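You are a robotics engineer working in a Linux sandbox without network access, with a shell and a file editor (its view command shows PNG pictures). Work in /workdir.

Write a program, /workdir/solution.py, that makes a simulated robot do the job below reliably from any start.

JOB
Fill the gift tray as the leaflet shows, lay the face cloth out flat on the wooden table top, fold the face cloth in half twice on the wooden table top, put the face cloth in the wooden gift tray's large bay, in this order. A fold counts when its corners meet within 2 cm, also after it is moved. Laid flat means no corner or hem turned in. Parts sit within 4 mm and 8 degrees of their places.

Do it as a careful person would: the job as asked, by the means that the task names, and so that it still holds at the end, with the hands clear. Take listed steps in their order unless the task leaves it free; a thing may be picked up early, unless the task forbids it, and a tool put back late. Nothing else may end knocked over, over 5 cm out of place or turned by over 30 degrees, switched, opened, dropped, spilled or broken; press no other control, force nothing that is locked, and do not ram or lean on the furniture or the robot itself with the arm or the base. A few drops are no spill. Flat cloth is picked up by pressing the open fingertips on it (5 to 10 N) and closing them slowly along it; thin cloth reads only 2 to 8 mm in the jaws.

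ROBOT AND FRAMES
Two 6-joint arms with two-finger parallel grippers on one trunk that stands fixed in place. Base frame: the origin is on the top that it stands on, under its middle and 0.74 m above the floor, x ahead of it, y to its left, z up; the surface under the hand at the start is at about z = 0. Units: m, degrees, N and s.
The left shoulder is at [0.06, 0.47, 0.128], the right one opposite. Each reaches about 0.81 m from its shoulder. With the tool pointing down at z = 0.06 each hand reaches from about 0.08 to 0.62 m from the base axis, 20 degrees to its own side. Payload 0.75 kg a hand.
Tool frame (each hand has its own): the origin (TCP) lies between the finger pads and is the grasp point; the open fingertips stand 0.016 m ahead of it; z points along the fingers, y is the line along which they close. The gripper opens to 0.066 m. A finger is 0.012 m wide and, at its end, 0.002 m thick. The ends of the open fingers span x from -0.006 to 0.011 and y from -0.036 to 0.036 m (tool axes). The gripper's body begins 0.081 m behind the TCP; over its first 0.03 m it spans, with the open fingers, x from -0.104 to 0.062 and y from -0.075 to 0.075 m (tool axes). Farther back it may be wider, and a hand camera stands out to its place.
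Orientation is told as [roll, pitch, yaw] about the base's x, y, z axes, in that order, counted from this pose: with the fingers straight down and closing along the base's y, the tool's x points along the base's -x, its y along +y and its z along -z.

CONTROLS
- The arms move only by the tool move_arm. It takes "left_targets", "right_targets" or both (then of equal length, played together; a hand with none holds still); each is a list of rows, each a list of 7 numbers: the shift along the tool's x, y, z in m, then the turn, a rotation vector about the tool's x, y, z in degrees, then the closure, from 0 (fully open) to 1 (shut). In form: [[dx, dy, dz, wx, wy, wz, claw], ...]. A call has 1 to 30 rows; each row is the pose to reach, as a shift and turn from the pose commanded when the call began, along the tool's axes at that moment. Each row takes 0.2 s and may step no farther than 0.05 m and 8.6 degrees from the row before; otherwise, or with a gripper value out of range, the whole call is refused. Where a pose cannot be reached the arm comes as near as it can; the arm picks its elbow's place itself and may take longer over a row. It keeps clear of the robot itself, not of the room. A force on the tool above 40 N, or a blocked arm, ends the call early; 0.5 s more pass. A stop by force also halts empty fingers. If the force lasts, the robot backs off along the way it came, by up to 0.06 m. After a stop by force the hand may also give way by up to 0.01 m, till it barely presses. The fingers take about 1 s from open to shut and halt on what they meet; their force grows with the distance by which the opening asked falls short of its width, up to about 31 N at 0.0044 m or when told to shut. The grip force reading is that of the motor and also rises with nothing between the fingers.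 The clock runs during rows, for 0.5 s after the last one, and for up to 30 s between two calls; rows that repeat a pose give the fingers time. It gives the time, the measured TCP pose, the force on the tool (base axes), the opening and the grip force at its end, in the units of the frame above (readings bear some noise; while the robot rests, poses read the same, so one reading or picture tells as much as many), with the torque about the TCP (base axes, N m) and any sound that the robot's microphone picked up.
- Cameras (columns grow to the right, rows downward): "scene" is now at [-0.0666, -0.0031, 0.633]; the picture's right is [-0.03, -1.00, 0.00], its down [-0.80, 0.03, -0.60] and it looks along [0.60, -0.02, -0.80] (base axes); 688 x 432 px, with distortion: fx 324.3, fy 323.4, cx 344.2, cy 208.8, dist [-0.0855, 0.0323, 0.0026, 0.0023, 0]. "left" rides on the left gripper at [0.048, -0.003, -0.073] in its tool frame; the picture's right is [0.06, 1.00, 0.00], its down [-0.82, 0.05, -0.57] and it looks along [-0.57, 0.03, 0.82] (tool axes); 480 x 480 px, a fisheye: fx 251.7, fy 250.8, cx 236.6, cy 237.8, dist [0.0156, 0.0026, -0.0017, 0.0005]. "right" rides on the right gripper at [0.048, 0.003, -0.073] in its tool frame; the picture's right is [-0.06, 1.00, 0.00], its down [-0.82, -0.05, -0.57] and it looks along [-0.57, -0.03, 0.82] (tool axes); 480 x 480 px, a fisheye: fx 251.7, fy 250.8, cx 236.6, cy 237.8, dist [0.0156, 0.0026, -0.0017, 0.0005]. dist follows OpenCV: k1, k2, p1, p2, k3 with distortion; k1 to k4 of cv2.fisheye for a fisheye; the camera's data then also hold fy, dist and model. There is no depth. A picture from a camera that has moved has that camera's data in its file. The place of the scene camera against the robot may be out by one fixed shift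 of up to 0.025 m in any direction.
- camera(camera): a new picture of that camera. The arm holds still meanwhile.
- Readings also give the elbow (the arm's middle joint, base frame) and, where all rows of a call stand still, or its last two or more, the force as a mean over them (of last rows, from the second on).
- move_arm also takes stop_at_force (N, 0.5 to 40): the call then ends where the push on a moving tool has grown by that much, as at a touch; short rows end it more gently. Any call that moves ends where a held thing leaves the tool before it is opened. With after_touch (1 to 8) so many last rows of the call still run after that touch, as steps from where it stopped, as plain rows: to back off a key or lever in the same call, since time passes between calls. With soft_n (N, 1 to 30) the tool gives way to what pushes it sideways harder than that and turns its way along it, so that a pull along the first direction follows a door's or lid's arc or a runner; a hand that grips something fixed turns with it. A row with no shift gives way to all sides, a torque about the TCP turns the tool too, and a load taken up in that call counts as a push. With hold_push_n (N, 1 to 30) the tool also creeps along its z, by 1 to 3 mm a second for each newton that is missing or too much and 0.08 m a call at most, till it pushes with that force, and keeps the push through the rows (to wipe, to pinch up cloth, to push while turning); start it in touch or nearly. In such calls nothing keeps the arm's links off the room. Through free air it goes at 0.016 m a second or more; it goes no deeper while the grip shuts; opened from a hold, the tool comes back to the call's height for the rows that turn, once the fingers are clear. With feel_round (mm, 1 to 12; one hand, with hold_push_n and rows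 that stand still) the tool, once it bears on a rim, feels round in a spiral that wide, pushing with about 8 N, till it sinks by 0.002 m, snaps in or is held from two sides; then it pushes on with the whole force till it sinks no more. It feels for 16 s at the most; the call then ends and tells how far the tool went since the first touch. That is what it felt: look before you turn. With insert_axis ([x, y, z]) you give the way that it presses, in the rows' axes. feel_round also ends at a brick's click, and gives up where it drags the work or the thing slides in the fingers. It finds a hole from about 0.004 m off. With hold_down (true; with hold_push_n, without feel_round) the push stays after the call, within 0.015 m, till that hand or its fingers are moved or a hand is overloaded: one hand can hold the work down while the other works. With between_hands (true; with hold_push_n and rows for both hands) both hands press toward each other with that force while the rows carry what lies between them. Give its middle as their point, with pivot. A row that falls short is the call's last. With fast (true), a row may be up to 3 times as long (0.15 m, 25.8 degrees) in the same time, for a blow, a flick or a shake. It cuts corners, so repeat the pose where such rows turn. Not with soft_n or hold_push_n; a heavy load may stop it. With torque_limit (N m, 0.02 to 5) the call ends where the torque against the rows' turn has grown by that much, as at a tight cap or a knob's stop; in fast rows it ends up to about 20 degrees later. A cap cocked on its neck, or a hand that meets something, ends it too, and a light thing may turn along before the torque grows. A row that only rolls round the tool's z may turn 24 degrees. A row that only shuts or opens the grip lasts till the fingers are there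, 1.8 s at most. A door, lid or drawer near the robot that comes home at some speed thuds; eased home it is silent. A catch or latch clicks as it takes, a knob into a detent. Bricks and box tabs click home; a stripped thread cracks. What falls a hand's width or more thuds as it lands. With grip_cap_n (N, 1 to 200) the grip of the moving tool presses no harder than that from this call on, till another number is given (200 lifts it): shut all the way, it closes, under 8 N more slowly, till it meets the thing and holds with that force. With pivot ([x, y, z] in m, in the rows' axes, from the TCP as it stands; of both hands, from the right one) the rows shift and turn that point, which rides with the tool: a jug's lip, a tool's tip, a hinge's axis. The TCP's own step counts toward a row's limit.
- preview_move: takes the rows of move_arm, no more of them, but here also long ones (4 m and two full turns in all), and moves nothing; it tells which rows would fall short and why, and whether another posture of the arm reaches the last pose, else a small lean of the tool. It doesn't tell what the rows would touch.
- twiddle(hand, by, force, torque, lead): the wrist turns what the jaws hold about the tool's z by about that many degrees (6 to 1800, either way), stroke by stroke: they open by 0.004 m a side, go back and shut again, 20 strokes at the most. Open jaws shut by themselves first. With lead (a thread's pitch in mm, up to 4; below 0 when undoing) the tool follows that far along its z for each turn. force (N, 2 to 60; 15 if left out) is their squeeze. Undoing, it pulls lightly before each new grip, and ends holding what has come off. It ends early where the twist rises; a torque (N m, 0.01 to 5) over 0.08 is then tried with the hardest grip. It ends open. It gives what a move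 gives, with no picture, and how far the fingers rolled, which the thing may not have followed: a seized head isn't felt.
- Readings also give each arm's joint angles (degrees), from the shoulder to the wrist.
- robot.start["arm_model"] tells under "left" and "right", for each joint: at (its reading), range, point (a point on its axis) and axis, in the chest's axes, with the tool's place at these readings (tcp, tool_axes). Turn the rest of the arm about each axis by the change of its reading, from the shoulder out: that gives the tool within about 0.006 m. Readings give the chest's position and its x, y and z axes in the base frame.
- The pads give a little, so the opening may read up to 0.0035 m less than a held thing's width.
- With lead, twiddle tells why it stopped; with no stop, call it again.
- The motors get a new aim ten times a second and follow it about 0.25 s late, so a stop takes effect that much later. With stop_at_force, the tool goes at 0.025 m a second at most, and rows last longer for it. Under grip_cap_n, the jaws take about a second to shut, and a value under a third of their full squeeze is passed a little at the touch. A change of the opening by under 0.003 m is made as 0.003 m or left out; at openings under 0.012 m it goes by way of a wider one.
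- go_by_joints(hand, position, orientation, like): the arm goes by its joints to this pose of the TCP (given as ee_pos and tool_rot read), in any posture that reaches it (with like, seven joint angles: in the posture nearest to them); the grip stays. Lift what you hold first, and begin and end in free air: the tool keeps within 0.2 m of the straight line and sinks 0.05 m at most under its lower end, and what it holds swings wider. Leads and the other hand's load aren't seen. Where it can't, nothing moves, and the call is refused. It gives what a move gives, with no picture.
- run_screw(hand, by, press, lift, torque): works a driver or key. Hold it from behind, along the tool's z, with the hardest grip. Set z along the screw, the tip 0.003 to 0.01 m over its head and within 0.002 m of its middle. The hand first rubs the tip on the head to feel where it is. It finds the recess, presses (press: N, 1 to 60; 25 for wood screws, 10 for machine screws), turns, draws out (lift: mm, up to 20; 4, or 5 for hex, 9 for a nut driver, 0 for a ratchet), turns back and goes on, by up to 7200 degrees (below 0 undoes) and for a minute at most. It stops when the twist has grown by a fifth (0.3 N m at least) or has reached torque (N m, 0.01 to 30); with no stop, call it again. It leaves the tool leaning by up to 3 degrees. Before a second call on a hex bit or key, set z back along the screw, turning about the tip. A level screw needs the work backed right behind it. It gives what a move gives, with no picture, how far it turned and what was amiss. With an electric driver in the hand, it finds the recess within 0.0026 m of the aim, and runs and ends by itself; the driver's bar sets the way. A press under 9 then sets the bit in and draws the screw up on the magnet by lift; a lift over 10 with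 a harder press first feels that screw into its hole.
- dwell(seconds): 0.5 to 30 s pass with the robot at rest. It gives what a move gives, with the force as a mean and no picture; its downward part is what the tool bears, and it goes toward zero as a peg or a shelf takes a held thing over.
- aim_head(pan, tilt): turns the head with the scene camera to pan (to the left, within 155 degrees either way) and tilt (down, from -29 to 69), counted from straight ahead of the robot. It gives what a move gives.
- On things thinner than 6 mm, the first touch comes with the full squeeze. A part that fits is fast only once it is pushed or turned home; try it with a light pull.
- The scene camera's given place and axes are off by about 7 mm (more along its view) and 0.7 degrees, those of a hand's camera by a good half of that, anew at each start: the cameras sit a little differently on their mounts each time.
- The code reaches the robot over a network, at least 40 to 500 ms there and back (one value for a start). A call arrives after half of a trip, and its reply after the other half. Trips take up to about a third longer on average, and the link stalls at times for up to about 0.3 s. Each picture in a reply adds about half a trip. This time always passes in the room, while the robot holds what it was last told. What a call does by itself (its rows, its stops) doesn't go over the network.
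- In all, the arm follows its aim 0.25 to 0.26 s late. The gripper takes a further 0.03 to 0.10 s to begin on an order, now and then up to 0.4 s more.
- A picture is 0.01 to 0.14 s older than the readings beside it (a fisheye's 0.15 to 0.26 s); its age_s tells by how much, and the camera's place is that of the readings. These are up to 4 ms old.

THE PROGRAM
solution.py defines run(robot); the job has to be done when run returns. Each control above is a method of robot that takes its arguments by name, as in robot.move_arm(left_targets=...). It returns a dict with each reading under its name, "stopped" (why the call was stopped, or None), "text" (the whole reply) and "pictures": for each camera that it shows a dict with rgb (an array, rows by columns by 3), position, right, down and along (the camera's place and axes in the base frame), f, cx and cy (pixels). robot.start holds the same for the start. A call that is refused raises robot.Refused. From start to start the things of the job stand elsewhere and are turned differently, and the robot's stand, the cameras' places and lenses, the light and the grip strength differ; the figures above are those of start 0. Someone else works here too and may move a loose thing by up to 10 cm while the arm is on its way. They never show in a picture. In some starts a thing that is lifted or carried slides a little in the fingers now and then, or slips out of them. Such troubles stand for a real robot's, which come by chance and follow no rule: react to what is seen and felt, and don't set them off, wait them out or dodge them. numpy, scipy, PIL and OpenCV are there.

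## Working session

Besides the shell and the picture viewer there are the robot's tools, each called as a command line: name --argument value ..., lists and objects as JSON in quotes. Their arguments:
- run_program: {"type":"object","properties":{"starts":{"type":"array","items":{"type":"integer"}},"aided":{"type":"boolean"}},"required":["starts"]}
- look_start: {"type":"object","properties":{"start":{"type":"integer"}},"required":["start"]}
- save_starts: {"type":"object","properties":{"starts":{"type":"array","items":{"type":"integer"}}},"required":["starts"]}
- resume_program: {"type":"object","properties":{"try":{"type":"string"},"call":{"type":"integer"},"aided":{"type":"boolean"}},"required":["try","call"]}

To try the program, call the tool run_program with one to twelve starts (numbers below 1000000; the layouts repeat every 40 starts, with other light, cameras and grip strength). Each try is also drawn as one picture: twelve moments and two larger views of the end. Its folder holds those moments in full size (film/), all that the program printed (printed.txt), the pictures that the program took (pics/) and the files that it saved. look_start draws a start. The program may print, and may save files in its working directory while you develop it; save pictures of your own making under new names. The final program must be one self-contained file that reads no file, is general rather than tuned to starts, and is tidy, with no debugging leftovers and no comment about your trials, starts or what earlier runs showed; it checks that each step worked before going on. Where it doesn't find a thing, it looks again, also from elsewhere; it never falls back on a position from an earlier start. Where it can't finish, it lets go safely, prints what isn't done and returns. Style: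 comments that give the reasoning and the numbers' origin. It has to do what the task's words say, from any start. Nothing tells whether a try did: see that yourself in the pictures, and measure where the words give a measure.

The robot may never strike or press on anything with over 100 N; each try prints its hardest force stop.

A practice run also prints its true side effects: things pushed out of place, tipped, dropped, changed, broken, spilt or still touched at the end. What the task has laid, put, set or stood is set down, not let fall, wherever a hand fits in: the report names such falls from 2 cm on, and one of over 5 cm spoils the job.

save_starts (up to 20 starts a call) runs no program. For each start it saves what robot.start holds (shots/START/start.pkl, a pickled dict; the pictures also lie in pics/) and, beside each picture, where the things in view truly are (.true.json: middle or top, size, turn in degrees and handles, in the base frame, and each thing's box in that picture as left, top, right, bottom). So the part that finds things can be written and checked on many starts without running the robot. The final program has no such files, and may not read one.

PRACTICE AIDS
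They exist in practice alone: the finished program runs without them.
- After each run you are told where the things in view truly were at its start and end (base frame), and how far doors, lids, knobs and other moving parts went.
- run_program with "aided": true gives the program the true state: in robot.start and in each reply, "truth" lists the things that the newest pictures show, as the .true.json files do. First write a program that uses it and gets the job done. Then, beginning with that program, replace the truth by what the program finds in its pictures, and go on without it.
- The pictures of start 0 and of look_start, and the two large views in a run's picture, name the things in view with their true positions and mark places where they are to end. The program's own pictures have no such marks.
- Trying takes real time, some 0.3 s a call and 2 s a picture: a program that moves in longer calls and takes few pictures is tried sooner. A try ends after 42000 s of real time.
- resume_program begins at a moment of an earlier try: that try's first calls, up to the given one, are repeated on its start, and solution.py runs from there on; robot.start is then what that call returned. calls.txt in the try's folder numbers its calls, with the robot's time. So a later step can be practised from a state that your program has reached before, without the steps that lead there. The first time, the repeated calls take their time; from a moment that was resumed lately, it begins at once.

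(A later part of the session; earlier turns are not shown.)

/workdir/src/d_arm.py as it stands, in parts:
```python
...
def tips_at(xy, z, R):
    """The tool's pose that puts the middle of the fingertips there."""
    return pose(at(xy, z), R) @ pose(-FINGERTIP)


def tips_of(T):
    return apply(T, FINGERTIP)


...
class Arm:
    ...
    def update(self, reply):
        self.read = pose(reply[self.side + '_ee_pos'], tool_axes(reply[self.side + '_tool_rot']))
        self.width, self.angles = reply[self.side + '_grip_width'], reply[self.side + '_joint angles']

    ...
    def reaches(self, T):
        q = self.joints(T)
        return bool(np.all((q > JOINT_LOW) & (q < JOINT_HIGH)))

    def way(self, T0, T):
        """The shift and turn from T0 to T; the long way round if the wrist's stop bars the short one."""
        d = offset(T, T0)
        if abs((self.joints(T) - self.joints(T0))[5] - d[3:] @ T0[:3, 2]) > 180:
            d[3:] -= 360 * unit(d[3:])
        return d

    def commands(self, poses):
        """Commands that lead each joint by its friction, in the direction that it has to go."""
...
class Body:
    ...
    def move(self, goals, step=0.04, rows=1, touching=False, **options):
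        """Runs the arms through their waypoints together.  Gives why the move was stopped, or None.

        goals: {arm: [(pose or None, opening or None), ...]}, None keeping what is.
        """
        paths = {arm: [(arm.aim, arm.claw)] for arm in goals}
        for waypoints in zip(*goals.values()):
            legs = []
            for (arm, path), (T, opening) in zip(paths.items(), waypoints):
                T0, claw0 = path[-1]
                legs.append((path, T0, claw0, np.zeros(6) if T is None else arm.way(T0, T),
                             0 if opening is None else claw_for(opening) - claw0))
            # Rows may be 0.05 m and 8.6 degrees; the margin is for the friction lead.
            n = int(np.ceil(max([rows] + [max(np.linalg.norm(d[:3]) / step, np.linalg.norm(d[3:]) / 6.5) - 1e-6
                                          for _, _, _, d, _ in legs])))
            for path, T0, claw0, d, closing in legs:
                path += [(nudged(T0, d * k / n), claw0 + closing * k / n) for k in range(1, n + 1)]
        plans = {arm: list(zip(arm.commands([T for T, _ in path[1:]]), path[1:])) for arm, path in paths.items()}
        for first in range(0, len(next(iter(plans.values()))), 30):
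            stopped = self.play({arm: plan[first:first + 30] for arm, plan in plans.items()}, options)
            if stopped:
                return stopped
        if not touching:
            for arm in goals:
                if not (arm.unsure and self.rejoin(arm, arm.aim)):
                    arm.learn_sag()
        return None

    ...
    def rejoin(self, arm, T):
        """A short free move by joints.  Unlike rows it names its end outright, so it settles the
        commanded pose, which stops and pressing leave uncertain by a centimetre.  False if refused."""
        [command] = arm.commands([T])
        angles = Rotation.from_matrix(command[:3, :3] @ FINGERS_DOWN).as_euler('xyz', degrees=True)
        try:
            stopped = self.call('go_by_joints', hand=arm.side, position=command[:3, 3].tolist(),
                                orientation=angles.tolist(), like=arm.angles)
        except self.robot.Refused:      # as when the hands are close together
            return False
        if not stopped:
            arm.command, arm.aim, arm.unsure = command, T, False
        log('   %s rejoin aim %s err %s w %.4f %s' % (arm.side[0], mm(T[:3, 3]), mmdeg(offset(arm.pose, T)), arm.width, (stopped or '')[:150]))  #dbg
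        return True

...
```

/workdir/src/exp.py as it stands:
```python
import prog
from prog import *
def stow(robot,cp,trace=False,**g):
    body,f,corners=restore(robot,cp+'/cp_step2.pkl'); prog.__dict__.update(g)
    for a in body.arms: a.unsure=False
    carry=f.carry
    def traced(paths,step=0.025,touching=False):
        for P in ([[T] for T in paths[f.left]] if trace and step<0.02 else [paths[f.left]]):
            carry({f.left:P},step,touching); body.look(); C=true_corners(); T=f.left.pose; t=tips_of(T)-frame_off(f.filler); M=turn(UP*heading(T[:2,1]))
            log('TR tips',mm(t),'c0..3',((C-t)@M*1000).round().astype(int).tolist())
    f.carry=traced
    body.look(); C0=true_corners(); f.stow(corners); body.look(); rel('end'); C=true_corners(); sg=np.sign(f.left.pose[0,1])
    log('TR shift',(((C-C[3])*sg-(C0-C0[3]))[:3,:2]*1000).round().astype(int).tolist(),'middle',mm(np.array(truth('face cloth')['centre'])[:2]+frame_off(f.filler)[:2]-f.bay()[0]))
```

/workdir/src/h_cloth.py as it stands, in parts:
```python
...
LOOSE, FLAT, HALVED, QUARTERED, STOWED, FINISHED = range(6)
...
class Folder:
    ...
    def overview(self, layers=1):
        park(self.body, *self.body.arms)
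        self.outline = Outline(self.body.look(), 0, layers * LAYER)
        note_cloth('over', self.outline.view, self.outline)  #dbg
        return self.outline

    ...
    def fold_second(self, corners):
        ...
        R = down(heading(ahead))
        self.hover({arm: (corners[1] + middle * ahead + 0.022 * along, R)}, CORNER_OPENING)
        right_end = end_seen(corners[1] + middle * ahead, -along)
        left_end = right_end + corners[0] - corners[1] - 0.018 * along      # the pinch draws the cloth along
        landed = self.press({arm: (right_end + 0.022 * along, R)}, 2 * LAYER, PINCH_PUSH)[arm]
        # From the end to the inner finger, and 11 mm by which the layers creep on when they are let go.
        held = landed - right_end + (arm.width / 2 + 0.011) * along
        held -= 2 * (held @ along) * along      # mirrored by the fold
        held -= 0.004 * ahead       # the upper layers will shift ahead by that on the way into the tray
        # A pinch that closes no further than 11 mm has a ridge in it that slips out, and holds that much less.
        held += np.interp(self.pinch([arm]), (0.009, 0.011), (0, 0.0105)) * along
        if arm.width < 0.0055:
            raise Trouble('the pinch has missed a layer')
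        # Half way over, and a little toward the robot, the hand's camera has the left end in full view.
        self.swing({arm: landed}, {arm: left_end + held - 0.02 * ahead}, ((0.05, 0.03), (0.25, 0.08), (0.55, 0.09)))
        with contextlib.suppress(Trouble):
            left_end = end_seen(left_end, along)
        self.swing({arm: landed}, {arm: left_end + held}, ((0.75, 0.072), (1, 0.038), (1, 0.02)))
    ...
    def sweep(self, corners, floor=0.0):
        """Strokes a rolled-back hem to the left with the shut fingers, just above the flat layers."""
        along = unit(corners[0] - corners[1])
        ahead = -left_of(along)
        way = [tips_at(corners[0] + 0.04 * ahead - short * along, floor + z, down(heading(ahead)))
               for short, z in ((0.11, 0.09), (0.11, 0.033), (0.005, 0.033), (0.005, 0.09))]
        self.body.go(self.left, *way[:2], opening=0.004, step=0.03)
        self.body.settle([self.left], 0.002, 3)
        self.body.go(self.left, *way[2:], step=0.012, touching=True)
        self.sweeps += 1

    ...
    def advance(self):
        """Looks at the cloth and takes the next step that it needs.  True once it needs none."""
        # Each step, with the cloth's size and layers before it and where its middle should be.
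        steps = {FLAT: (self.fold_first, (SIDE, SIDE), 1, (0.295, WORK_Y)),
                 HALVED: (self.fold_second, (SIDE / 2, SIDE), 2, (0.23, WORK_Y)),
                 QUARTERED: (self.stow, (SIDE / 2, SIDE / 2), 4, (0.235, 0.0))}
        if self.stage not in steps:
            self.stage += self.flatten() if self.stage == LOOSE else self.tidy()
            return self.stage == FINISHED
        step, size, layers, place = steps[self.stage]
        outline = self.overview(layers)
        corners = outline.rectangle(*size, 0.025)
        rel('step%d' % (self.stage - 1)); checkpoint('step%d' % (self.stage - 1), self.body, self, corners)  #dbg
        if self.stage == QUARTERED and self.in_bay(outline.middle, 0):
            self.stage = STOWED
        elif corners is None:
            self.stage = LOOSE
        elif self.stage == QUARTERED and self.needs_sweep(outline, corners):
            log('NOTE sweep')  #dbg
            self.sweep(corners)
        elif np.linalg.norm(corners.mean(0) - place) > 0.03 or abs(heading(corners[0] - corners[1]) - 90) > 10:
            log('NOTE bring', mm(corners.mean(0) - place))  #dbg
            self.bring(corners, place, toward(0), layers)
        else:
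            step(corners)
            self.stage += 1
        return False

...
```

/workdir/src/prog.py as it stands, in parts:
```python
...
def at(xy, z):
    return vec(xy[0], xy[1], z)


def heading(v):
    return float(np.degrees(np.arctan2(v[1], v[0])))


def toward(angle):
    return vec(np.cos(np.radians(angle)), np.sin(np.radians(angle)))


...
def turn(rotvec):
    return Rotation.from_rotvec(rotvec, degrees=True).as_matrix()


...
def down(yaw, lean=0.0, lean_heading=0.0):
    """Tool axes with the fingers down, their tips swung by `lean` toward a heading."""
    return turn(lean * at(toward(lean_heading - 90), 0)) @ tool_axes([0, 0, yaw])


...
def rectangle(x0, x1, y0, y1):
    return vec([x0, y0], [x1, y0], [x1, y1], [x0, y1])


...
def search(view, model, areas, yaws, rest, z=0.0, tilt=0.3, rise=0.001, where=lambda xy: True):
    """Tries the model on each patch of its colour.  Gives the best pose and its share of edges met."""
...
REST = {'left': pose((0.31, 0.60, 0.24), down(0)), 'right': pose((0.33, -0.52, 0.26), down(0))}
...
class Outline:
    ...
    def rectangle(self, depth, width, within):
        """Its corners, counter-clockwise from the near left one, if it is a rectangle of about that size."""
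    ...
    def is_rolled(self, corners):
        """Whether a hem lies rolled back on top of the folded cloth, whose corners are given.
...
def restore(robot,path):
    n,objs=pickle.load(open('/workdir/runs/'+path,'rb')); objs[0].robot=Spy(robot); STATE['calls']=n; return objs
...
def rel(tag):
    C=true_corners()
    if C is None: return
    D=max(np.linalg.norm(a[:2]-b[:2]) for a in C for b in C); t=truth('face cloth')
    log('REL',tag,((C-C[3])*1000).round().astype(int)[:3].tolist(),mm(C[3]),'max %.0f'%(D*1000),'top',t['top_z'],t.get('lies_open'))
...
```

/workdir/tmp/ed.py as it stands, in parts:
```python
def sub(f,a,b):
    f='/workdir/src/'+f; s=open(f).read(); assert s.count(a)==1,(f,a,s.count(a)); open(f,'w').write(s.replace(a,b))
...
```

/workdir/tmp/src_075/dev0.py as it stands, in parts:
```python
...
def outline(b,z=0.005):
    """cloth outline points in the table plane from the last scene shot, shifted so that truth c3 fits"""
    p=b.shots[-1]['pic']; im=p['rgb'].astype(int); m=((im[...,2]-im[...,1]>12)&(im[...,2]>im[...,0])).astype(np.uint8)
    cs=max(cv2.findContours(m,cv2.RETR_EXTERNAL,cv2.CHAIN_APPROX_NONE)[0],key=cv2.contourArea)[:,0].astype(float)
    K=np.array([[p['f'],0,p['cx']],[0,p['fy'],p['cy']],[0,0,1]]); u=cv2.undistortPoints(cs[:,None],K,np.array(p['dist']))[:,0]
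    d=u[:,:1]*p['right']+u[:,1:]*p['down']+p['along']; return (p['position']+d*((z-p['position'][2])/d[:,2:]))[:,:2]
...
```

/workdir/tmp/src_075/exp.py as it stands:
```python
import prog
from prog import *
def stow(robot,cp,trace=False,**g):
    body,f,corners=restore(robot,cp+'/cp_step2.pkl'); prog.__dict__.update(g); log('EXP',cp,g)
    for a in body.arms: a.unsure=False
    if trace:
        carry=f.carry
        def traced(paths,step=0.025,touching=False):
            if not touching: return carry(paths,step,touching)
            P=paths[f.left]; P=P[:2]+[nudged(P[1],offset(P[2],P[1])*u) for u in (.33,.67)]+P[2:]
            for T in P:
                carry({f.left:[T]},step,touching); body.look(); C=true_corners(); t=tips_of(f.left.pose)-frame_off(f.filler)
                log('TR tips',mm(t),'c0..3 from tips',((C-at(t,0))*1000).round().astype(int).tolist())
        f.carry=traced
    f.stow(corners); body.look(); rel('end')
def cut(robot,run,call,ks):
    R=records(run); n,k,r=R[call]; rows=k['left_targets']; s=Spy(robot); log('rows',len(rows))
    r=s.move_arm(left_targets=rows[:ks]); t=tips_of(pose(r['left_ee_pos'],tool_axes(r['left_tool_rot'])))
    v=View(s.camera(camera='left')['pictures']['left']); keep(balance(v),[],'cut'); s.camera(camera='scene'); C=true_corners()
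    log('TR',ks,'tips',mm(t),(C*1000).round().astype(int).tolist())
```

```bash
cd /workdir; cat > tmp/w3.py <<'E'
import sys,re,glob,numpy as np,ast
rows=[]
num=lambda s:[float(x) for x in s.split()]
def tc(l): return np.array(ast.literal_eval(re.search(r'true (\[\[.*?\]\])',l)[1]),float)
for run in sys.argv[1:]:
  for d in sorted(glob.glob('/workdir/runs/%s*/log.txt'%run)):
    L=open(d).read().split('\n')
    for i,l in enumerate(L):
        if 'fold2 held' in l:
          try:
            w=float(re.search(r' w (\S+)',L[i-1])[1])*1000; j=[k for k in range(i) if 'pinched' in L[k]][-1]; la=[x for x in L[:i] if 'landed' in x][-1]
            pre=tc([x for x in L[:j] if ' see right' in x][-1]); mid=tc([x for x in L[j:i] if ' see right' in x][-1]); post=tc([x for x in L[i:] if ' see over' in x][0])
            post2=tc([x for x in L[i:] if ' see over' in x and 'area 0.02' in x and tc(x)[3,1]<200][-1])
            tips=num(re.search(r'\[(.*?)\]',L[j])[1]); ld=num(re.search(r'\[(.*?)\]',la)[1]); held=num(re.search(r'\[(.*?)\]',l)[1])
            see=[x for x in L[:j] if ' see right' in x][-1]; m=re.search(r'c0\[(.*?)\]',see); s=num(m[1]) if m else [0,0]
            w0=float(L[j].split(' w ')[1].split()[0])*1000; rg=L[j-1].split('regrip')[1] if 'regrip' in L[j-1] else ''
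            rows.append((w0,'%.1f'%w,(d.split('/')[-2][:3]+'/'+d.split('start')[1].split('/')[0]).ljust(7),'stag %2d z1 %2d'%(pre[1,1]-pre[0,1],pre[1,2]),'land y %4.1f z %4.1f'%(ld[1],ld[2]),'tip-c0 %4.1f z %4.1f'%(tips[1]-pre[0,1]-s[1],tips[2]),'held %5.1f'%held[1],'c0 y %3d/%3d c1 %3d'%(post[0,1]-post[3,1],post2[0,1]-post2[3,1],post2[1,1]-post2[3,1]),'x %3d %3d'%(post2[0,0]-post2[3,0],post2[1,0]-post2[3,0]),rg))
          except Exception as e: print(d,e)
for r in sorted(rows): print('%4.1f'%r[0],*r[1:])
E
python3 tmp/w3.py 065 066 070 080 081
```

```text
 6.6 6.6 081/27  stag 12 z1 18 land y  3.3 z  5.9 tip-c0 40.4 z  6.0 held -59.2 c0 y   5/  5 c1  15 x  -3 -10 
 6.9 6.3 070/35  stag 15 z1 16 land y  2.8 z  7.0 tip-c0 23.9 z  7.2 held -58.9 c0 y   6/  6 c1  18 x  11   5 
 6.9 6.9 080/15  stag 11 z1 23 land y  2.1 z  7.0 tip-c0 44.4 z  6.9 held -58.7 c0 y   0/  0 c1   8 x   2   1  slip [9.2]
 7.0 6.6 081/31  stag  9 z1 21 land y -1.3 z  5.6 tip-c0 36.1 z  6.3 held -55.4 c0 y   0/  0 c1  12 x -11 -10 
 7.0 6.9 066/12  stag 13 z1 20 land y  1.9 z  6.6 tip-c0 26.1 z  6.9 held -60.2 c0 y   2/  2 c1  11 x  -7  -9 
 7.4 7.4 065/16  stag 10 z1 17 land y  1.7 z  6.2 tip-c0 43.9 z  6.0 held -58.7 c0 y -67/-67 c1  10 x   2   6 
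 7.6 7.2 065/13  stag 11 z1 18 land y  0.8 z  5.4 tip-c0 43.7 z  6.0 held -57.6 c0 y   5/  5 c1  15 x   0   1 
 7.6 7.4 080/16  stag 11 z1 22 land y  3.6 z  5.9 tip-c0 42.1 z  6.0 held -60.8 c0 y   3/  3 c1  16 x   9   2 
 7.6 7.6 070/5   stag 12 z1 20 land y  1.7 z  5.8 tip-c0 42.2 z  5.8 held -58.4 c0 y   2/  2 c1  14 x  -1  -1 
 7.7 7.7 065/10  stag 12 z1 17 land y  0.3 z  6.1 tip-c0 27.4 z  6.2 held -56.4 c0 y   5/  5 c1  14 x   3   3 
 7.8 6.6 081/30  stag 12 z1 22 land y  3.2 z  6.4 tip-c0 41.7 z  6.6 held -60.3 c0 y   1/  1 c1  13 x  -5  -9 
 7.8 7.0 070/11  stag 15 z1 17 land y  4.7 z  6.0 tip-c0 24.4 z  6.2 held -60.6 c0 y   7/  7 c1  14 x   8  -3 
 7.8 7.4 066/7   stag 12 z1 20 land y  2.1 z  7.8 tip-c0 44.3 z  7.2 held -60.0 c0 y  -4/ -4 c1   8 x  -6  -8 
 7.8 7.4 070/2   stag 12 z1 22 land y  2.3 z  6.6 tip-c0 39.6 z  6.7 held -59.2 c0 y -70/ -1 c1   8 x  -3  -3 
 7.8 7.8 080/20  stag 21 z1 11 land y  0.3 z  6.6 tip-c0 37.3 z  6.5 held -57.5 c0 y  12/ 12 c1  20 x  11   2  None [13.6]
 7.9 7.7 066/23  stag 12 z1 17 land y  1.9 z  7.3 tip-c0 29.2 z  7.0 held -58.9 c0 y  -1/ -1 c1  11 x  -6  -8 
 7.9 7.9 065/9   stag 11 z1 23 land y -0.2 z  5.9 tip-c0 38.7 z  6.0 held -56.8 c0 y -60/-60 c1  14 x   0   6 
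 8.0 7.7 080/18  stag 12 z1 21 land y  2.6 z  6.8 tip-c0 42.5 z  7.1 held -59.8 c0 y  -2/ -2 c1   6 x  -2  -4 
 8.0 7.8 065/14  stag 13 z1 21 land y  1.3 z  6.2 tip-c0 44.7 z  6.3 held -57.5 c0 y -70/-70 c1  12 x   5  -2 
 8.0 7.8 066/14  stag 12 z1 20 land y  3.4 z  5.8 tip-c0 27.7 z  5.9 held -61.2 c0 y -53/-20 c1   4 x   5  -8 
 8.0 7.8 070/14  stag 11 z1 15 land y  1.7 z  5.9 tip-c0 39.9 z  6.4 held -58.8 c0 y  -1/ -1 c1  11 x   0  19 
 8.0 8.0 081/37  stag  8 z1 20 land y  0.3 z  5.6 tip-c0 36.6 z  5.7 held -57.5 c0 y  -3/ -3 c1   9 x  -8  -8 
 8.1 7.6 065/19  stag 14 z1 17 land y  1.5 z  5.7 tip-c0 29.1 z  5.9 held -58.6 c0 y   6/  6 c1  17 x   7   0 
 8.1 7.8 066/11  stag 10 z1 17 land y  2.1 z  6.3 tip-c0 32.9 z  6.2 held -59.1 c0 y  -5/ -5 c1   7 x -12 -11 
 8.2 8.0 065/15  stag 10 z1 17 land y  1.0 z  6.8 tip-c0 44.2 z  7.1 held -58.0 c0 y   0/  0 c1  12 x   2   3 
 8.3 8.3 081/25  stag  9 z1 22 land y  2.6 z  5.7 tip-c0 44.0 z  5.9 held -59.4 c0 y -65/-36 c1   3 x   3  -6 
 8.5 7.3 065/18  stag 11 z1 18 land y  3.9 z  6.6 tip-c0 28.6 z  6.9 held -61.0 c0 y   1/  1 c1  10 x   8   6 
 8.5 7.8 070/6   stag 11 z1 18 land y  1.4 z  6.4 tip-c0 25.8 z  6.9 held -57.7 c0 y   1/  1 c1  14 x   1  -2 
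 8.5 8.1 065/11  stag 12 z1 19 land y  1.9 z  6.2 tip-c0 42.8 z  6.1 held -58.2 c0 y -69/-69 c1  12 x   3   6 
 8.5 8.3 070/24  stag 10 z1 20 land y  3.0 z  6.6 tip-c0 46.4 z  6.8 held -59.7 c0 y   0/  0 c1  13 x   0   1 
 8.6 8.4 080/22  stag 10 z1 17 land y -0.4 z  5.8 tip-c0 40.2 z  5.9 held -55.8 c0 y   3/  3 c1  15 x   0  -2 
 9.0 8.7 081/34  stag 10 z1 19 land y  2.3 z  6.1 tip-c0 39.5 z  5.8 held -59.4 c0 y  -4/ -4 c1   8 x -12 -11 
 9.0 9.0 080/10  stag 12 z1 17 land y  1.8 z  5.9 tip-c0 26.6 z  6.5 held -59.0 c0 y   0/  0 c1  11 x   2   0  None [13.0]
 9.1 8.8 070/26  stag 12 z1 19 land y  2.3 z  5.3 tip-c0 26.8 z  5.4 held -59.1 c0 y  -2/ -2 c1  10 x  -4  -6 
 9.4 8.6 081/38  stag 15 z1 17 land y  0.7 z  7.9 tip-c0 25.3 z  7.9 held -55.5 c0 y   1/  1 c1   7 x  -8 -18 
 9.4 8.8 070/17  stag 12 z1 17 land y  0.8 z  6.7 tip-c0 25.7 z  6.1 held -56.9 c0 y   0/  0 c1  12 x  -2  -7 
 9.4 9.2 081/36  stag 12 z1 18 land y  1.4 z  6.6 tip-c0 36.9 z  6.7 held -55.6 c0 y   1/  1 c1  10 x  -9  -9 
 9.5 6.8 065/28  stag 15 z1 18 land y  2.9 z  6.2 tip-c0 44.5 z  6.5 held -59.4 c0 y   9/  9 c1  18 x   4   4 
 9.6 9.4 070/21  stag 12 z1 18 land y  1.0 z  6.6 tip-c0 27.1 z  6.5 held -57.2 c0 y   4/  4 c1  15 x   0  -6 
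 9.8 7.3 065/26  stag 12 z1 14 land y  2.7 z  5.3 tip-c0 24.1 z  5.3 held -58.6 c0 y  -8/ -8 c1  10 x  18   7 
10.2 9.3 066/0   stag  6 z1 13 land y -1.6 z  7.4 tip-c0 36.2 z  7.4 held -56.7 c0 y -11/-11 c1   4 x  -7  -5 
10.7 8.7 080/4   stag  8 z1 16 land y  0.3 z  5.7 tip-c0 28.5 z  6.3 held -57.4 c0 y -15/-15 c1  12 x -11   2 
10.9 9.5 081/29  stag  5 z1 16 land y  1.1 z  5.5 tip-c0 32.5 z  5.4 held -47.4 c0 y -12/-12 c1   8 x -16 -11 
11.2 8.2 081/28  stag 14 z1 21 land y  2.5 z  5.3 tip-c0 40.8 z  5.7 held -48.9 c0 y  -5/ -5 c1  13 x  -8  -1  None [11.9]
11.3 9.2 066/20  stag -2 z1 15 land y  0.3 z  6.4 tip-c0 30.0 z  6.4 held -58.4 c0 y -15/-15 c1   5 x -16  -2 
12.1 8.1 081/33  stag  9 z1 18 land y  3.0 z  6.9 tip-c0 27.0 z  7.1 held -48.4 c0 y  14/ 14 c1  18 x  -7 -14  None [15.2]
12.4 7.9 080/1   stag  9 z1 23 land y  1.4 z  5.7 tip-c0 38.7 z  5.8 held -58.4 c0 y -13/-13 c1   4 x   5   2  None [13.7]
12.5 8.0 080/13  stag 13 z1 23 land y  2.4 z  4.9 tip-c0 41.8 z  5.4 held -59.2 c0 y -10/-10 c1   4 x  -1   1  None [13.7]
12.5 8.2 080/21  stag 11 z1 19 land y  1.2 z  7.1 tip-c0 40.0 z  6.7 held -56.9 c0 y -12/-12 c1   2 x  -1  -1  None [13.9]
12.6 10.9 065/6   stag  1 z1 17 land y  4.7 z  6.6 tip-c0 39.2 z  6.4 held -60.3 c0 y -12/-12 c1   8 x   1  12 
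12.9 8.1 080/8   stag 12 z1 16 land y  1.6 z  5.6 tip-c0 27.5 z  5.3 held -57.3 c0 y -10/-10 c1   4 x   3   2  None [14.5]
13.0 7.9 080/19  stag 10 z1 21 land y  1.1 z  5.6 tip-c0 38.5 z  5.7 held -57.3 c0 y  -6/ -6 c1  11 x   2  -2  None [14.0]
13.7 8.3 070/9   stag  9 z1 17 land y  1.2 z  5.9 tip-c0 26.5 z  5.7 held -57.7 c0 y -15/-15 c1   3 x  -1  -3 
14.2 11.5 066/3   stag  9 z1 17 land y  2.6 z  7.1 tip-c0 41.6 z  6.8 held -60.3 c0 y -10/-10 c1   6 x  -4   5 
14.6 8.2 066/2   stag 12 z1 22 land y  1.5 z  6.7 tip-c0 42.0 z  6.8 held -59.5 c0 y  -5/ -5 c1   5 x -13 -13 
18.5 8.1 081/32  stag 10 z1 14 land y  0.3 z  6.7 tip-c0 32.5 z  6.8 held -46.8 c0 y  -7/ -7 c1   6 x -19 -18  None [19.0]
```

```bash
cd /workdir; cat > tmp/w4.py <<'E'
import sys,re,glob,numpy as np,ast
rows=[]
num=lambda s:np.array([float(x) for x in s.split()])
def tc(l): return np.array(ast.literal_eval(re.search(r'true (\[\[.*?\]\])',l)[1]),float)
def tcp(L,k):
    l=[x for x in L[:k] if re.search(r'  r (\d+|rejoin) aim',x)][-1]; a,e=re.findall(r'\[(.*?)\]',l)[:2]; return num(a)+num(e)
for run in sys.argv[1:]:
  R=[]
  for d in sorted(glob.glob('/workdir/runs/%s*/log.txt'%run)):
    L=open(d).read().split('\n')
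    for i,l in enumerate(L):
        if 'fold2 held' in l:
            j=[k for k in range(i) if 'pinched' in L[k]][-1]; la=[k for k in range(i) if 'landed' in L[k]][-1]
            pre=tc([x for x in L[:j] if ' see right' in x][-1]); km=[k for k in range(j,i) if ' see right' in L[k]][-1]; mid=tc(L[km]); post=tc([x for x in L[i:] if ' see over' in x][0])
            if post[0,1]-post[3,1]<-30: continue
            y=(pre[3]-pre[0])[:2]; y/=np.linalg.norm(y); a=np.array([y[1],-y[0],0])
            l0=[x for x in L[:la] if re.search(r'  r (\d+|rejoin) aim',x)][-1]; land=num(re.findall(r'\[(.*?)\]',l0)[0])+num(re.findall(r'\[(.*?)\]',L[la])[0])
            pin=num(re.search(r'\[(.*?)\]',L[j])[1])+[3,0,0]
            tm,te=tcp(L,km),tcp(L,i); w0=float(L[j].split(' w ')[1].split()[0])*1000
            v=[np.degrees(np.arctan2(a[1],a[0])),(pre[1]-pre[0])@a,(pre[2]-pre[3])@a,(pre[0]-land)@a,(pin-land)@a,(mid[0]-tm)@a,(mid[1]-tm)@a,(post[0]-te)@a,(post[1]-te)@a,(mid[3]-pre[3])@a,(post[3]-mid[3])@a,(post[3]-te)@a,(post[0]-post[3])@a,(post[1]-post[3])@a,w0]
            R.append(v); print((d.split('/')[-2][:3]+'/'+d.split('start')[1].split('/')[0]).ljust(7),' '.join('%5.0f'%x for x in v))
  print('        ',' '.join('%5s'%s for s in 'ang c1-c0 c2-c3 c0-ld pin-l midc0 midc1 pstc0 pstc1 c3mv c3mv2 pstc3 c0err c1err w'.split()))
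  print('mean   ',' '.join('%5.1f'%x for x in np.mean(R,0))); print('sd     ',' '.join('%5.1f'%x for x in np.std(R,0)))
E
python3 tmp/w4.py 066 070 080 081
```

```text
066/0      -0     8    -6   -78    -1   -53   -62   -74   -72     0    -1   -67    -7    -5    10
066/11     -2    -2    -7   -68    -1   -67   -68   -71   -71    -0     0   -60   -12   -11     8
066/12      3    -1    -1   -69    -1   -63   -68   -64   -66    -2     8   -57    -7    -8     7
066/2       1     2    -4   -81    -0   -56   -68   -85   -85    -1     0   -72   -13   -13    15
066/20     -4    12    -9   -81    -1   -72   -63   -81   -69    -3     0   -66   -15    -2    11
066/23      0    -6    -6   -77    -1   -74   -78   -77   -79    -2     1   -71    -6    -8     8
066/3       2     8     3   -83    -0   -67   -63   -81   -71    -2     0   -77    -4     5    14
066/7       2    -1    -2   -79    -1   -70   -73   -81   -82    -0    -0   -75    -6    -8     8
           ang c1-c0 c2-c3 c0-ld pin-l midc0 midc1 pstc0 pstc1  c3mv c3mv2 pstc3 c0err c1err     w
mean      0.2   2.5  -4.0 -76.9  -0.6 -65.4 -67.8 -76.8 -74.3  -1.4   1.0 -68.0  -8.8  -6.3  10.1
sd        2.1   5.9   3.7   5.2   0.2   7.0   5.2   6.3   6.5   1.0   2.6   6.5   3.6   5.3   2.8
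070/11      5   -11    -3   -65    -2   -57   -69   -58   -69     1     2   -67     9    -2     8
070/14     -0    16     2   -75    -1   -72   -53   -71   -52     1     1   -71     0    19     8
070/17      2    -7    -4   -71    -1   -66   -74   -68   -72     0     3   -66    -2    -7     9
070/21      2    -9    -3   -77    -1   -71   -82   -70   -75    -1     7   -70     0    -6    10
070/24      2     2    -3   -75    -1   -68   -69   -71   -70     1    -0   -71     0     1     8
070/26      1    -1    -1   -72    -1   -62   -66   -70   -72     1     1   -66    -4    -6     9
070/35      1    -9    -4   -67    -0   -57   -62   -60   -65    -1     1   -71    11     5     7
070/5       1    -3     0   -70    -1   -61   -68   -63   -63     1     6   -62    -1    -1     8
070/6       3    -1     0   -79    -1   -69   -74   -83   -85     0    -4   -84     1    -1     8
070/9       1    -6    -7   -78    -1   -72   -76   -76   -77    -1     0   -74    -1    -3    14
           ang c1-c0 c2-c3 c0-ld pin-l midc0 midc1 pstc0 pstc1  c3mv c3mv2 pstc3 c0err c1err     w
mean      1.7  -2.7  -2.2 -73.0  -1.0 -65.5 -69.3 -69.0 -70.1   0.1   1.6 -70.2   1.3   0.1   8.9
sd        1.3   7.4   2.5   4.4   0.4   5.7   7.8   7.0   8.4   0.8   3.0   5.7   4.5   7.2   1.8
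080/1      -0     1    -1   -76     0   -67   -72   -72   -75    -1    -1   -77     5     2    12
080/10      1    -4    -1   -83    -2   -64   -71   -76   -78     1     2   -78     2     0     9
080/13      0     4     0   -78    -1   -68   -69   -72   -70    -0     0   -71    -1     1    12
080/15      0     5     0   -79    -0   -67   -69   -70   -71     1     1   -72     2     1     7
080/16     -0    -2    -1   -67    -1   -62   -66   -60   -67     0    -1   -69     9     2     8
080/18      1     0    -2   -80    -2   -69   -74   -77   -79    -0    -1   -75    -2    -4     8
080/19     -1    -0    -2   -76    -0   -66   -70   -73   -77    -1    -3   -75     2    -2    13
080/20     -0   -12     1   -68    -1   -57   -61   -60   -69     0     1   -71    11     2     8
080/21      1     0    -1   -82    -1   -75   -76   -74   -74     1     4   -73    -1    -1    12
080/22      0    -2    -1   -73    -0   -66   -70   -72   -74    -0    -1   -72     0    -2     9
080/4      -3    -2    -3   -73    -1   -64   -59   -77   -66     2     2   -67   -10     1    11
080/8       1    -3    -1   -72    -1   -67   -72   -73   -74    -1    -2   -76     3     2    13
           ang c1-c0 c2-c3 c0-ld pin-l midc0 midc1 pstc0 pstc1  c3mv c3mv2 pstc3 c0err c1err     w
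mean      0.1  -1.2  -1.0 -75.5  -0.9 -66.0 -68.9 -71.5 -72.9   0.1   0.1 -73.1   1.6   0.2  10.2
sd        1.1   4.1   1.0   5.0   0.6   4.0   4.9   5.5   4.1   0.9   1.9   3.1   5.2   1.9   2.3
081/27     -1    -4    -3   -72    -2   -59   -67   -66   -74    -1     3   -63    -3   -10     7
081/28     -1     7    -3   -83    -1   -75   -69   -81   -74     0     0   -73    -8    -1    11
081/29     -0     4    -5   -80    -0   -69   -67   -80   -75     0     3   -64   -16   -11    11
081/30      1     1    -1   -72    -1   -60   -66   -67   -71    -0     4   -62    -5    -9     8
081/31     -1     1    -4   -71    -1   -62   -67   -70   -69    -1     3   -59   -11   -10     7
081/32     -3    -1    -4   -76    -1   -44   -39   -82   -82     1     1   -63   -19   -18    18
081/33      1    -1    -4   -74    -1   -32   -51   -64   -71    -0     8   -57    -7   -14    12
081/34     -1    -1    -2   -74    -2   -68   -70   -77   -76     1     0   -65   -12   -11     9
081/36     -1     2    -3   -74    -0   -64   -66   -68   -68     0     5   -59    -9    -9     9
081/37     -1     1    -3   -84    -1   -76   -78   -87   -87    -1    -3   -79    -8    -8     8
081/38      1    -5    -5   -65    -1   -42   -60   -66   -75    -0     0   -58    -8   -18     9
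           ang c1-c0 c2-c3 c0-ld pin-l midc0 midc1 pstc0 pstc1  c3mv c3mv2 pstc3 c0err c1err     w
mean     -0.7   0.3  -3.4 -75.0  -1.0 -59.3 -63.6 -73.3 -74.6   0.0   2.2 -63.7  -9.6 -10.9  10.0
sd        1.2   3.2   1.1   5.2   0.6  13.6  10.1   7.7   5.4   0.6   2.9   6.4   4.3   4.5   3.2
```

```bash
cd /workdir; grep -v '^ *[0-9]* *[0-9.]*    [lr] ' runs/081_start25/log.txt | sed -n '/fold2 held/,$p' | cut -c1-200 | grep -v "see \|CHECK" | head -40; grep -c . runs/081_start25/log.txt; grep "RESULT\|TROUBLE\|LOCATED\|plan turn\|filled" runs/081_start25/log.txt | cut -c1-160; cat tmp/sh.py; ls runs/081_start25 | tail -22 | tr '\n' ' '
```

```text
435 899.8 fold2 held [0.0 -59.4] end err [0.0 0.3 -0.9]
440 910.7   rectangle [147.9 145.3 145.6 137.5] stray [2.1 3.0 1.4 1.7] [156.0 71.5] 92
440 910.7 REL step2 [[-1, -65, 47], [-6, 3, 13], [-5, 8, 8]] [155.0 67.0 3.0] max 73 top 0.052 0.26
440 910.7   rolled 0.23
440 910.7 NOTE sweep
448 930.5   rectangle [147.6 145.1 145.5 137.1] stray [2.2 3.0 0.7 1.7] [156.3 71.3] 92
448 930.5 REL step2 [[2, -42, 55], [-6, 3, 13], [-5, 8, 8]] [155.0 67.0 3.0] max 50 top 0.058 0.26
448 930.5   rolled 0.23
448 930.5 NOTE sweep
456 950.4   rectangle [148.4 145.4 145.3 136.6] stray [2.3 2.9 1.2 1.5] [156.3 71.3] 92
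456 950.4 REL step2 [[2, -38, 53], [-6, 3, 13], [-6, 8, 8]] [155.0 67.0 3.0] max 47 top 0.056 0.26
456 950.4   rolled 0.20
456 950.4 NOTE sweep
464 970.0   rectangle [148.1 145.2 145.6 136.7] stray [2.1 2.8 0.9 1.7] [156.1 71.2] 92
464 970.0 REL step2 [[3, -36, 53], [-6, 3, 13], [-6, 8, 8]] [155.0 67.0 3.0] max 45 top 0.056 0.26
467 976.8   agree 3.8
472 985.7 landed left [0.4 -1.4 8.2] [3.1, -2.9, 13.0]
473 989.9 pinched left w 0.0211 [262.8 23.9 8.1] 9.2
477 998.7    seek tray 0.64 [-0.4 0.2 0.0](-0.0 0.0 -0.1)
479 1004.5    seek tray 0.60 [-0.0 0.0 0.0](-0.0 -0.0 -0.0)
480 1006.7 REL hang [[68, 104, 42], [27, -17, 36], [24, -5, 8]] [475.0 360.0 94.0] max 128 top 0.248 0.12
482 1013.2   bay [316.7 433.4] tips [285.6 420.8 22.3] w 0.0127
487 1023.2    tray 0.68 577 [0.9 -0.5 0.2](-0.0 -0.1 0.1)
487 1023.2 REL stowed [[-7, 6, 20], [-13, -6, 13], [-6, -10, 8]] [378.0 356.0 9.0] max 16 top 0.042 0.27
487 1023.2   rectangle [147.2 138.7 150.2 148.1] stray [2.1 2.6 2.5 3.1] [260.1 515.7] 80
490 1027.8    tray 0.67 513 [-0.6 0.2 -0.1](0.0 0.0 0.0)
490 1027.8 INSPECT tin [-0.5 -0.1 -0.2](0.3 0.2 0.0)
490 1027.8 INSPECT soap [1.4 -2.2 -0.4](-0.2 -1.8 0.1)
493 1032.7 REL end [[-7, 6, 20], [-13, -6, 13], [-6, -10, 8]] [378.0 356.0 9.0] max 16 top 0.042 0.27
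493 1032.7 PARTS  dish [0.4 1.5 22] y0 t0 soap [1.4 1.5 45] y1 t0 tin [-0 0.7 23] y31 t0
571
 87 151.3 RESULT soap dish [0.1 -0.7 0.5](0.4 -0.0 -0.1)
100 172.6 RESULT soap None
113 202.9 LOCATED soap 0.00 4 [381.0 303.5 -15.1] tilt 165 /0 err [-104.6 -91.3 -36.1]
123 233.4 LOCATED soap 0.00 4 [365.4 501.2 -27.5] tilt 69 /0 err [-120.2 106.4 -48.5]
133 265.9 LOCATED soap 0.81 4 [485.5 394.4 25.0] tilt 4 /0 err [-0.1 -0.3 4.0]
143 291.5 RESULT soap None
156 321.9 LOCATED soap 0.84 4 [465.0 370.8 32.4] tilt 41 /39 err [1.7 0.0 0.4]
156 321.9 plan turn soap cost 0.96+15.09 tilt 41 tool tilt 61 w 0.043 end lean 49 [0.26 0.03]
181 381.1 LOCATED soap 0.84 4 [464.5 370.1 33.6] tilt 39 /38 err [1.2 -0.7 1.6]
181 381.1 plan turn soap cost 2.25+12.44 tilt 39 tool tilt 43 w 0.043 end lean -20 [0.26 0.03]
204 443.3 LOCATED soap 0.83 4 [464.1 370.1 33.1] tilt 38 /38 err [0.9 -0.8 2.1]
204 443.3 plan turn soap cost 2.23+11.79 tilt 38 tool tilt 42 w 0.043 end lean -19 [0.26 0.03]
227 505.6 LOCATED soap 0.84 4 [463.9 371.3 33.0] tilt 33 /34 err [0.8 -0.5 2.0]
227 505.6 plan turn soap cost 2.17+8.75 tilt 33 tool tilt 38 w 0.043 end lean -19 [0.26 0.03]
254 576.9 LOCATED soap 0.77 4 [446.7 381.9 23.4] tilt 8 /0 err [-0.9 0.2 2.4]
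283 627.9 RESULT soap [0.6 -0.9 0.4](0.7 -0.1 0.0)
316 680.0 RESULT tin [3.4 0.4 -1.1](-0.3 -0.5 -0.0)
346 728.4 RESULT tin [-0.1 0.1 -0.7](-0.1 -0.8 -0.0)
349 733.5 CHECKPOINT filled
import sys; sys.path.insert(0,'/workdir/tmp')
from cr import *
# sh.py tags cols run... : rectified head pictures at REL tags
tags=sys.argv[1].split(','); cols=int(sys.argv[2]); ims=[]
for run in sys.argv[3:]:
    d='/workdir/runs/'+run; R=recs(d); body=pickle.load(open(d+'/cp_cal.pkl','rb'))[1][0]
    for t in tags:
        n=[int(l.split()[0]) for l in open(d+'/log.txt') if 'REL '+t+' ' in l][-1]
        while not (R[n][0]=='camera' and R[n][1]['camera']=='scene'): n-=1
        r=R[n][2]; v=View(r['pictures']['scene']); v.T=body.scene_pose; v=balance(v); C=np.array(cloth(r)['own_corners'])
        k=0.001; m=(0.30,-0.06) if C[0,1]<0.2 else (0.31,0.44); N=185
        g=np.stack(np.meshgrid(np.arange(-N,N),np.arange(-N,N)),-1); P=np.dstack([m[0]-g[...,1]*k,m[1]-g[...,0]*k,np.full(g.shape[:2],0.006 if t=='step0' else 0.012)])
        im=np.clip(v.sample(v.project(P)),0,255).astype(np.uint8)[:,:,::-1].copy()
        for i,p in enumerate(C): cv2.circle(im,(int(round(N-(p[1]-m[1])/k)),int(round(N-(p[0]-m[0])/k))),2,[(0,255,0),(0,0,255),(255,255,0),(0,255,255)][i],-1)
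        cv2.putText(im,run+' '+t,(4,14),0,.5,(0,0,0),1); ims.append(im)
while len(ims)%cols: ims.append(ims[0]*0)
cv2.imwrite('/workdir/tmp/m.png',np.vstack([np.hstack(ims[i:i+cols]) for i in range(0,len(ims),cols)]))
k395_over.jpg k396_over.jpg k399_left.jpg k400_right.jpg k413_left.jpg k414_right.jpg k422_over.jpg k425_right.jpg k433_right.jpg k440_over.jpg k448_over.jpg k456_over.jpg k464_over.jpg k467_left.jpg k487_bay.jpg k490_soap.jpg k490_tin.jpg log.txt pics printed.txt rec.pkl solution.py 
```

```bash
cd /workdir; cat tmp/pp.py; python3 tmp/pp.py 3 480 081_start25:440,464,467
```

```text
import sys,glob,cv2,numpy as np,os
sys.path.insert(0,'/workdir/src')
from prog import *
# pp.py cols H run:call[,call] ... : raw pictures by call number
cols,H=int(sys.argv[1]),int(sys.argv[2]); ims=[]
for spec in sys.argv[3:]:
    run,calls=spec.split(':'); R=records(run+'/../'+run if False else run) if False else None
    f=open('/workdir/runs/%s/rec.pkl'%run,'rb'); R=[]
    while True:
        try: R.append(pickle.load(f))
        except EOFError: break
    for c in calls.split(','):
        c=int(c); c=min((i for i in range(1,len(R)) if R[i][0]=='camera'),key=lambda i:abs(i-c))
        (name,p),=[(n,p) for n,p in R[c][2]['pictures'].items() if n==R[c][1]['camera']]
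        im=np.asarray(p['rgb'],np.uint8)[:,:,::-1].copy(); v=View(p)
        if name=='scene':
            m=cv2.morphologyEx(balance(v).mask(is_purple),cv2.MORPH_OPEN,np.ones((3,3))); ys,xs=np.nonzero(m); x,y=int(np.median(xs)),int(np.median(ys)); r=110
            im=cv2.copyMakeBorder(im,r,r,r,r,0)[y:y+2*r,x:x+2*r]
        else: im=cv2.rotate(im,cv2.ROTATE_180)[::-1,::-1].copy()
        im=cv2.resize(im,(H,H),interpolation=cv2.INTER_CUBIC); cv2.putText(im,'%s %d %s'%(run[-7:].split('t')[-1],c,name),(4,16),0,.55,(0,255,255),2); ims.append(im)
while len(ims)%cols: ims.append(np.zeros_like(ims[0]))
cv2.imwrite('/workdir/tmp/m.png',np.vstack([np.hstack(ims[i:i+cols]) for i in range(0,len(ims),cols)]))
```

View /workdir/tmp/m.png

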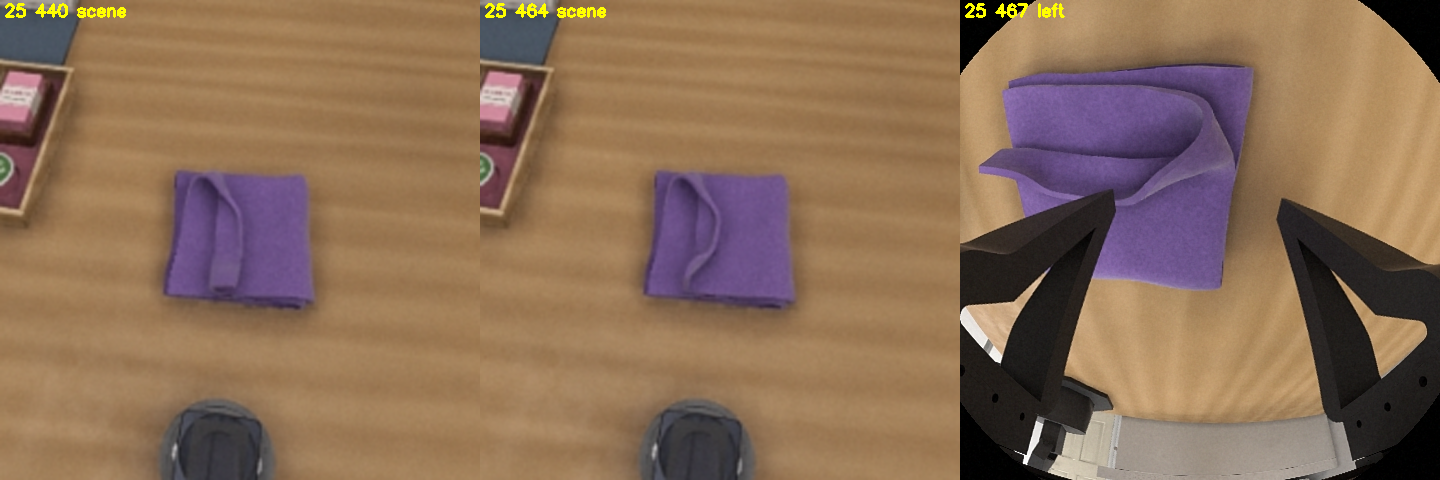

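```bash
cd /workdir/tmp; python3 - <<'E'
from ed import *
sub('d_arm.py','''    def way(self, T0, T):''','''    def eased(self, T):
        """T, or if that is just too far, T leant outward about the fingertips, which brings the wrist nearer."""
        tips = tips_of(T)
        axis = at(toward(heading(tips - self.shoulder) - 90), 0)
        leant = (tips_at(tips, tips[2], turn(lean * axis) @ T[:3, :3]) for lean in (4, 8, 12))
        return T if self.reaches(T) else next(filter(self.reaches, leant), T)

    def way(self, T0, T):''')
sub('d_arm.py',"np.zeros(6) if T is None else arm.way(T0, T),","np.zeros(6) if T is None else arm.way(T0, arm.eased(T)),")
sub('d_arm.py',"        [command] = arm.commands([T])\n","        T = arm.eased(T)\n        [command] = arm.commands([T])\n")
sub('h_cloth.py','''        """Strokes a rolled-back hem to the left with the shut fingers, just above the flat layers."""''','''        """Strokes a rolled-back hem to the left, just above the flat layers.  It stands in a bow, so
        the fingers pass on both sides of its middle."""''')
sub('h_cloth.py',"corners[0] + 0.04 * ahead - short * along, floor + z, down(heading(ahead)))","corners[0] + 0.068 * ahead - short * along, floor + z, down(heading(-along)))")
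sub('h_cloth.py',"opening=0.004, step=0.03)","opening=0.04, step=0.03)")
sub('h_cloth.py','''        elif corners is None:
            self.stage = LOOSE
''','''        elif corners is None:       # a fold that was cut short at its very end has still done its work
            folded = self.stage < QUARTERED and outline.rectangle(*steps[self.stage + 1][1], 0.015) is not None
            self.stage = self.stage + 1 if folded else LOOSE
''')
sub('h_cloth.py',"        held -= 0.004 * ahead       # the upper layers will shift ahead by that on the way into the tray\n","")
E
cat >> ../src/exp.py <<'E'
def sweep(robot,cp,**g):
    body,f,corners=restore(robot,cp+'/cp_step2.pkl'); prog.__dict__.update(g); f.sweeps=0
    for a in body.arms: a.unsure=False; a.update(robot.start); body.rejoin(a,REST[a.side])
    for _ in range(3):
        o=f.overview(4); rel('end'); c=o.rectangle(.15,.15,.025)
        if not o.is_rolled(c): break
        f.sweep(c)
E
cd ..; echo "sweep(robot,'081_start25')" > tmp/queue.txt; python3 build.py dev tmp/main_q.py
```

```text
(no output)
```

resume_program --try "081_start25" --call 440 --aided true

```text
start 25: the program ran to its end; ended at 933 s after 9 calls; force stops 0; side effects: none; picture: runs/086_start25/film.png
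truly, at the start (base frame, m): wooden gift tray middle [0.316, 0.39, 0.018], turned -90.0 degrees; slatted soap dish middle [0.486, 0.485, 0.024], turned -90.0 degrees; blossom bath soap middle [0.486, 0.395, 0.021], turned -90.0 degrees; hand balm tin middle [0.486, 0.31, 0.025], turned -90.0 degrees; face cloth middle [0.46, -0.435, 0.007], its own corners [[0.451, -0.487, 0.008], [0.621, -0.57, 0.024], [0.374, -0.414, 0.008], [0.333, -0.28, 0.003]], 62% lying open; wooden table top top [0.346, 0.07, 0.0], turned -90.0 degrees; wooden gift tray's large bay top [0.316, 0.437, 0.006], turned -90.0 degrees; gift board middle [0.486, 0.4, 0.004], turned -90.0 degrees; bath gift leaflet middle [0.639, 0.486, 0.133], turned -91.0 degrees
truly, at the end (base frame, m): wooden gift tray middle [0.311, 0.387, 0.018], turned -91.0 degrees; slatted soap dish middle [0.347, 0.286, 0.022], turned -91.0 degrees; blossom bath soap middle [0.347, 0.285, 0.045], turned -90.0 degrees; hand balm tin middle [0.254, 0.288, 0.023], turned -60.0 degrees; face cloth middle [0.225, 0.002, 0.013], its own corners [[0.151, 0.062, 0.023], [0.148, 0.07, 0.015], [0.149, 0.075, 0.009], [0.155, 0.067, 0.003]], 26% lying open; wooden table top top [0.346, 0.07, 0.0], turned -90.0 degrees; wooden gift tray's large bay top [0.312, 0.434, 0.006], turned -91.0 degrees; microwave door middle [0.346, -0.854, 0.311], turned to 0.0 degrees (shut 0.0, open 100.0); gift board middle [0.486, 0.4, 0.004], turned -90.0 degrees; bath gift leaflet middle [0.639, 0.486, 0.133], turned -91.0 degrees
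truly, parts that move: microwave door turns from 0 (shut) to 100 (open) degrees: 0 at the start, 0 to 0 on the way, 0 at the end
```

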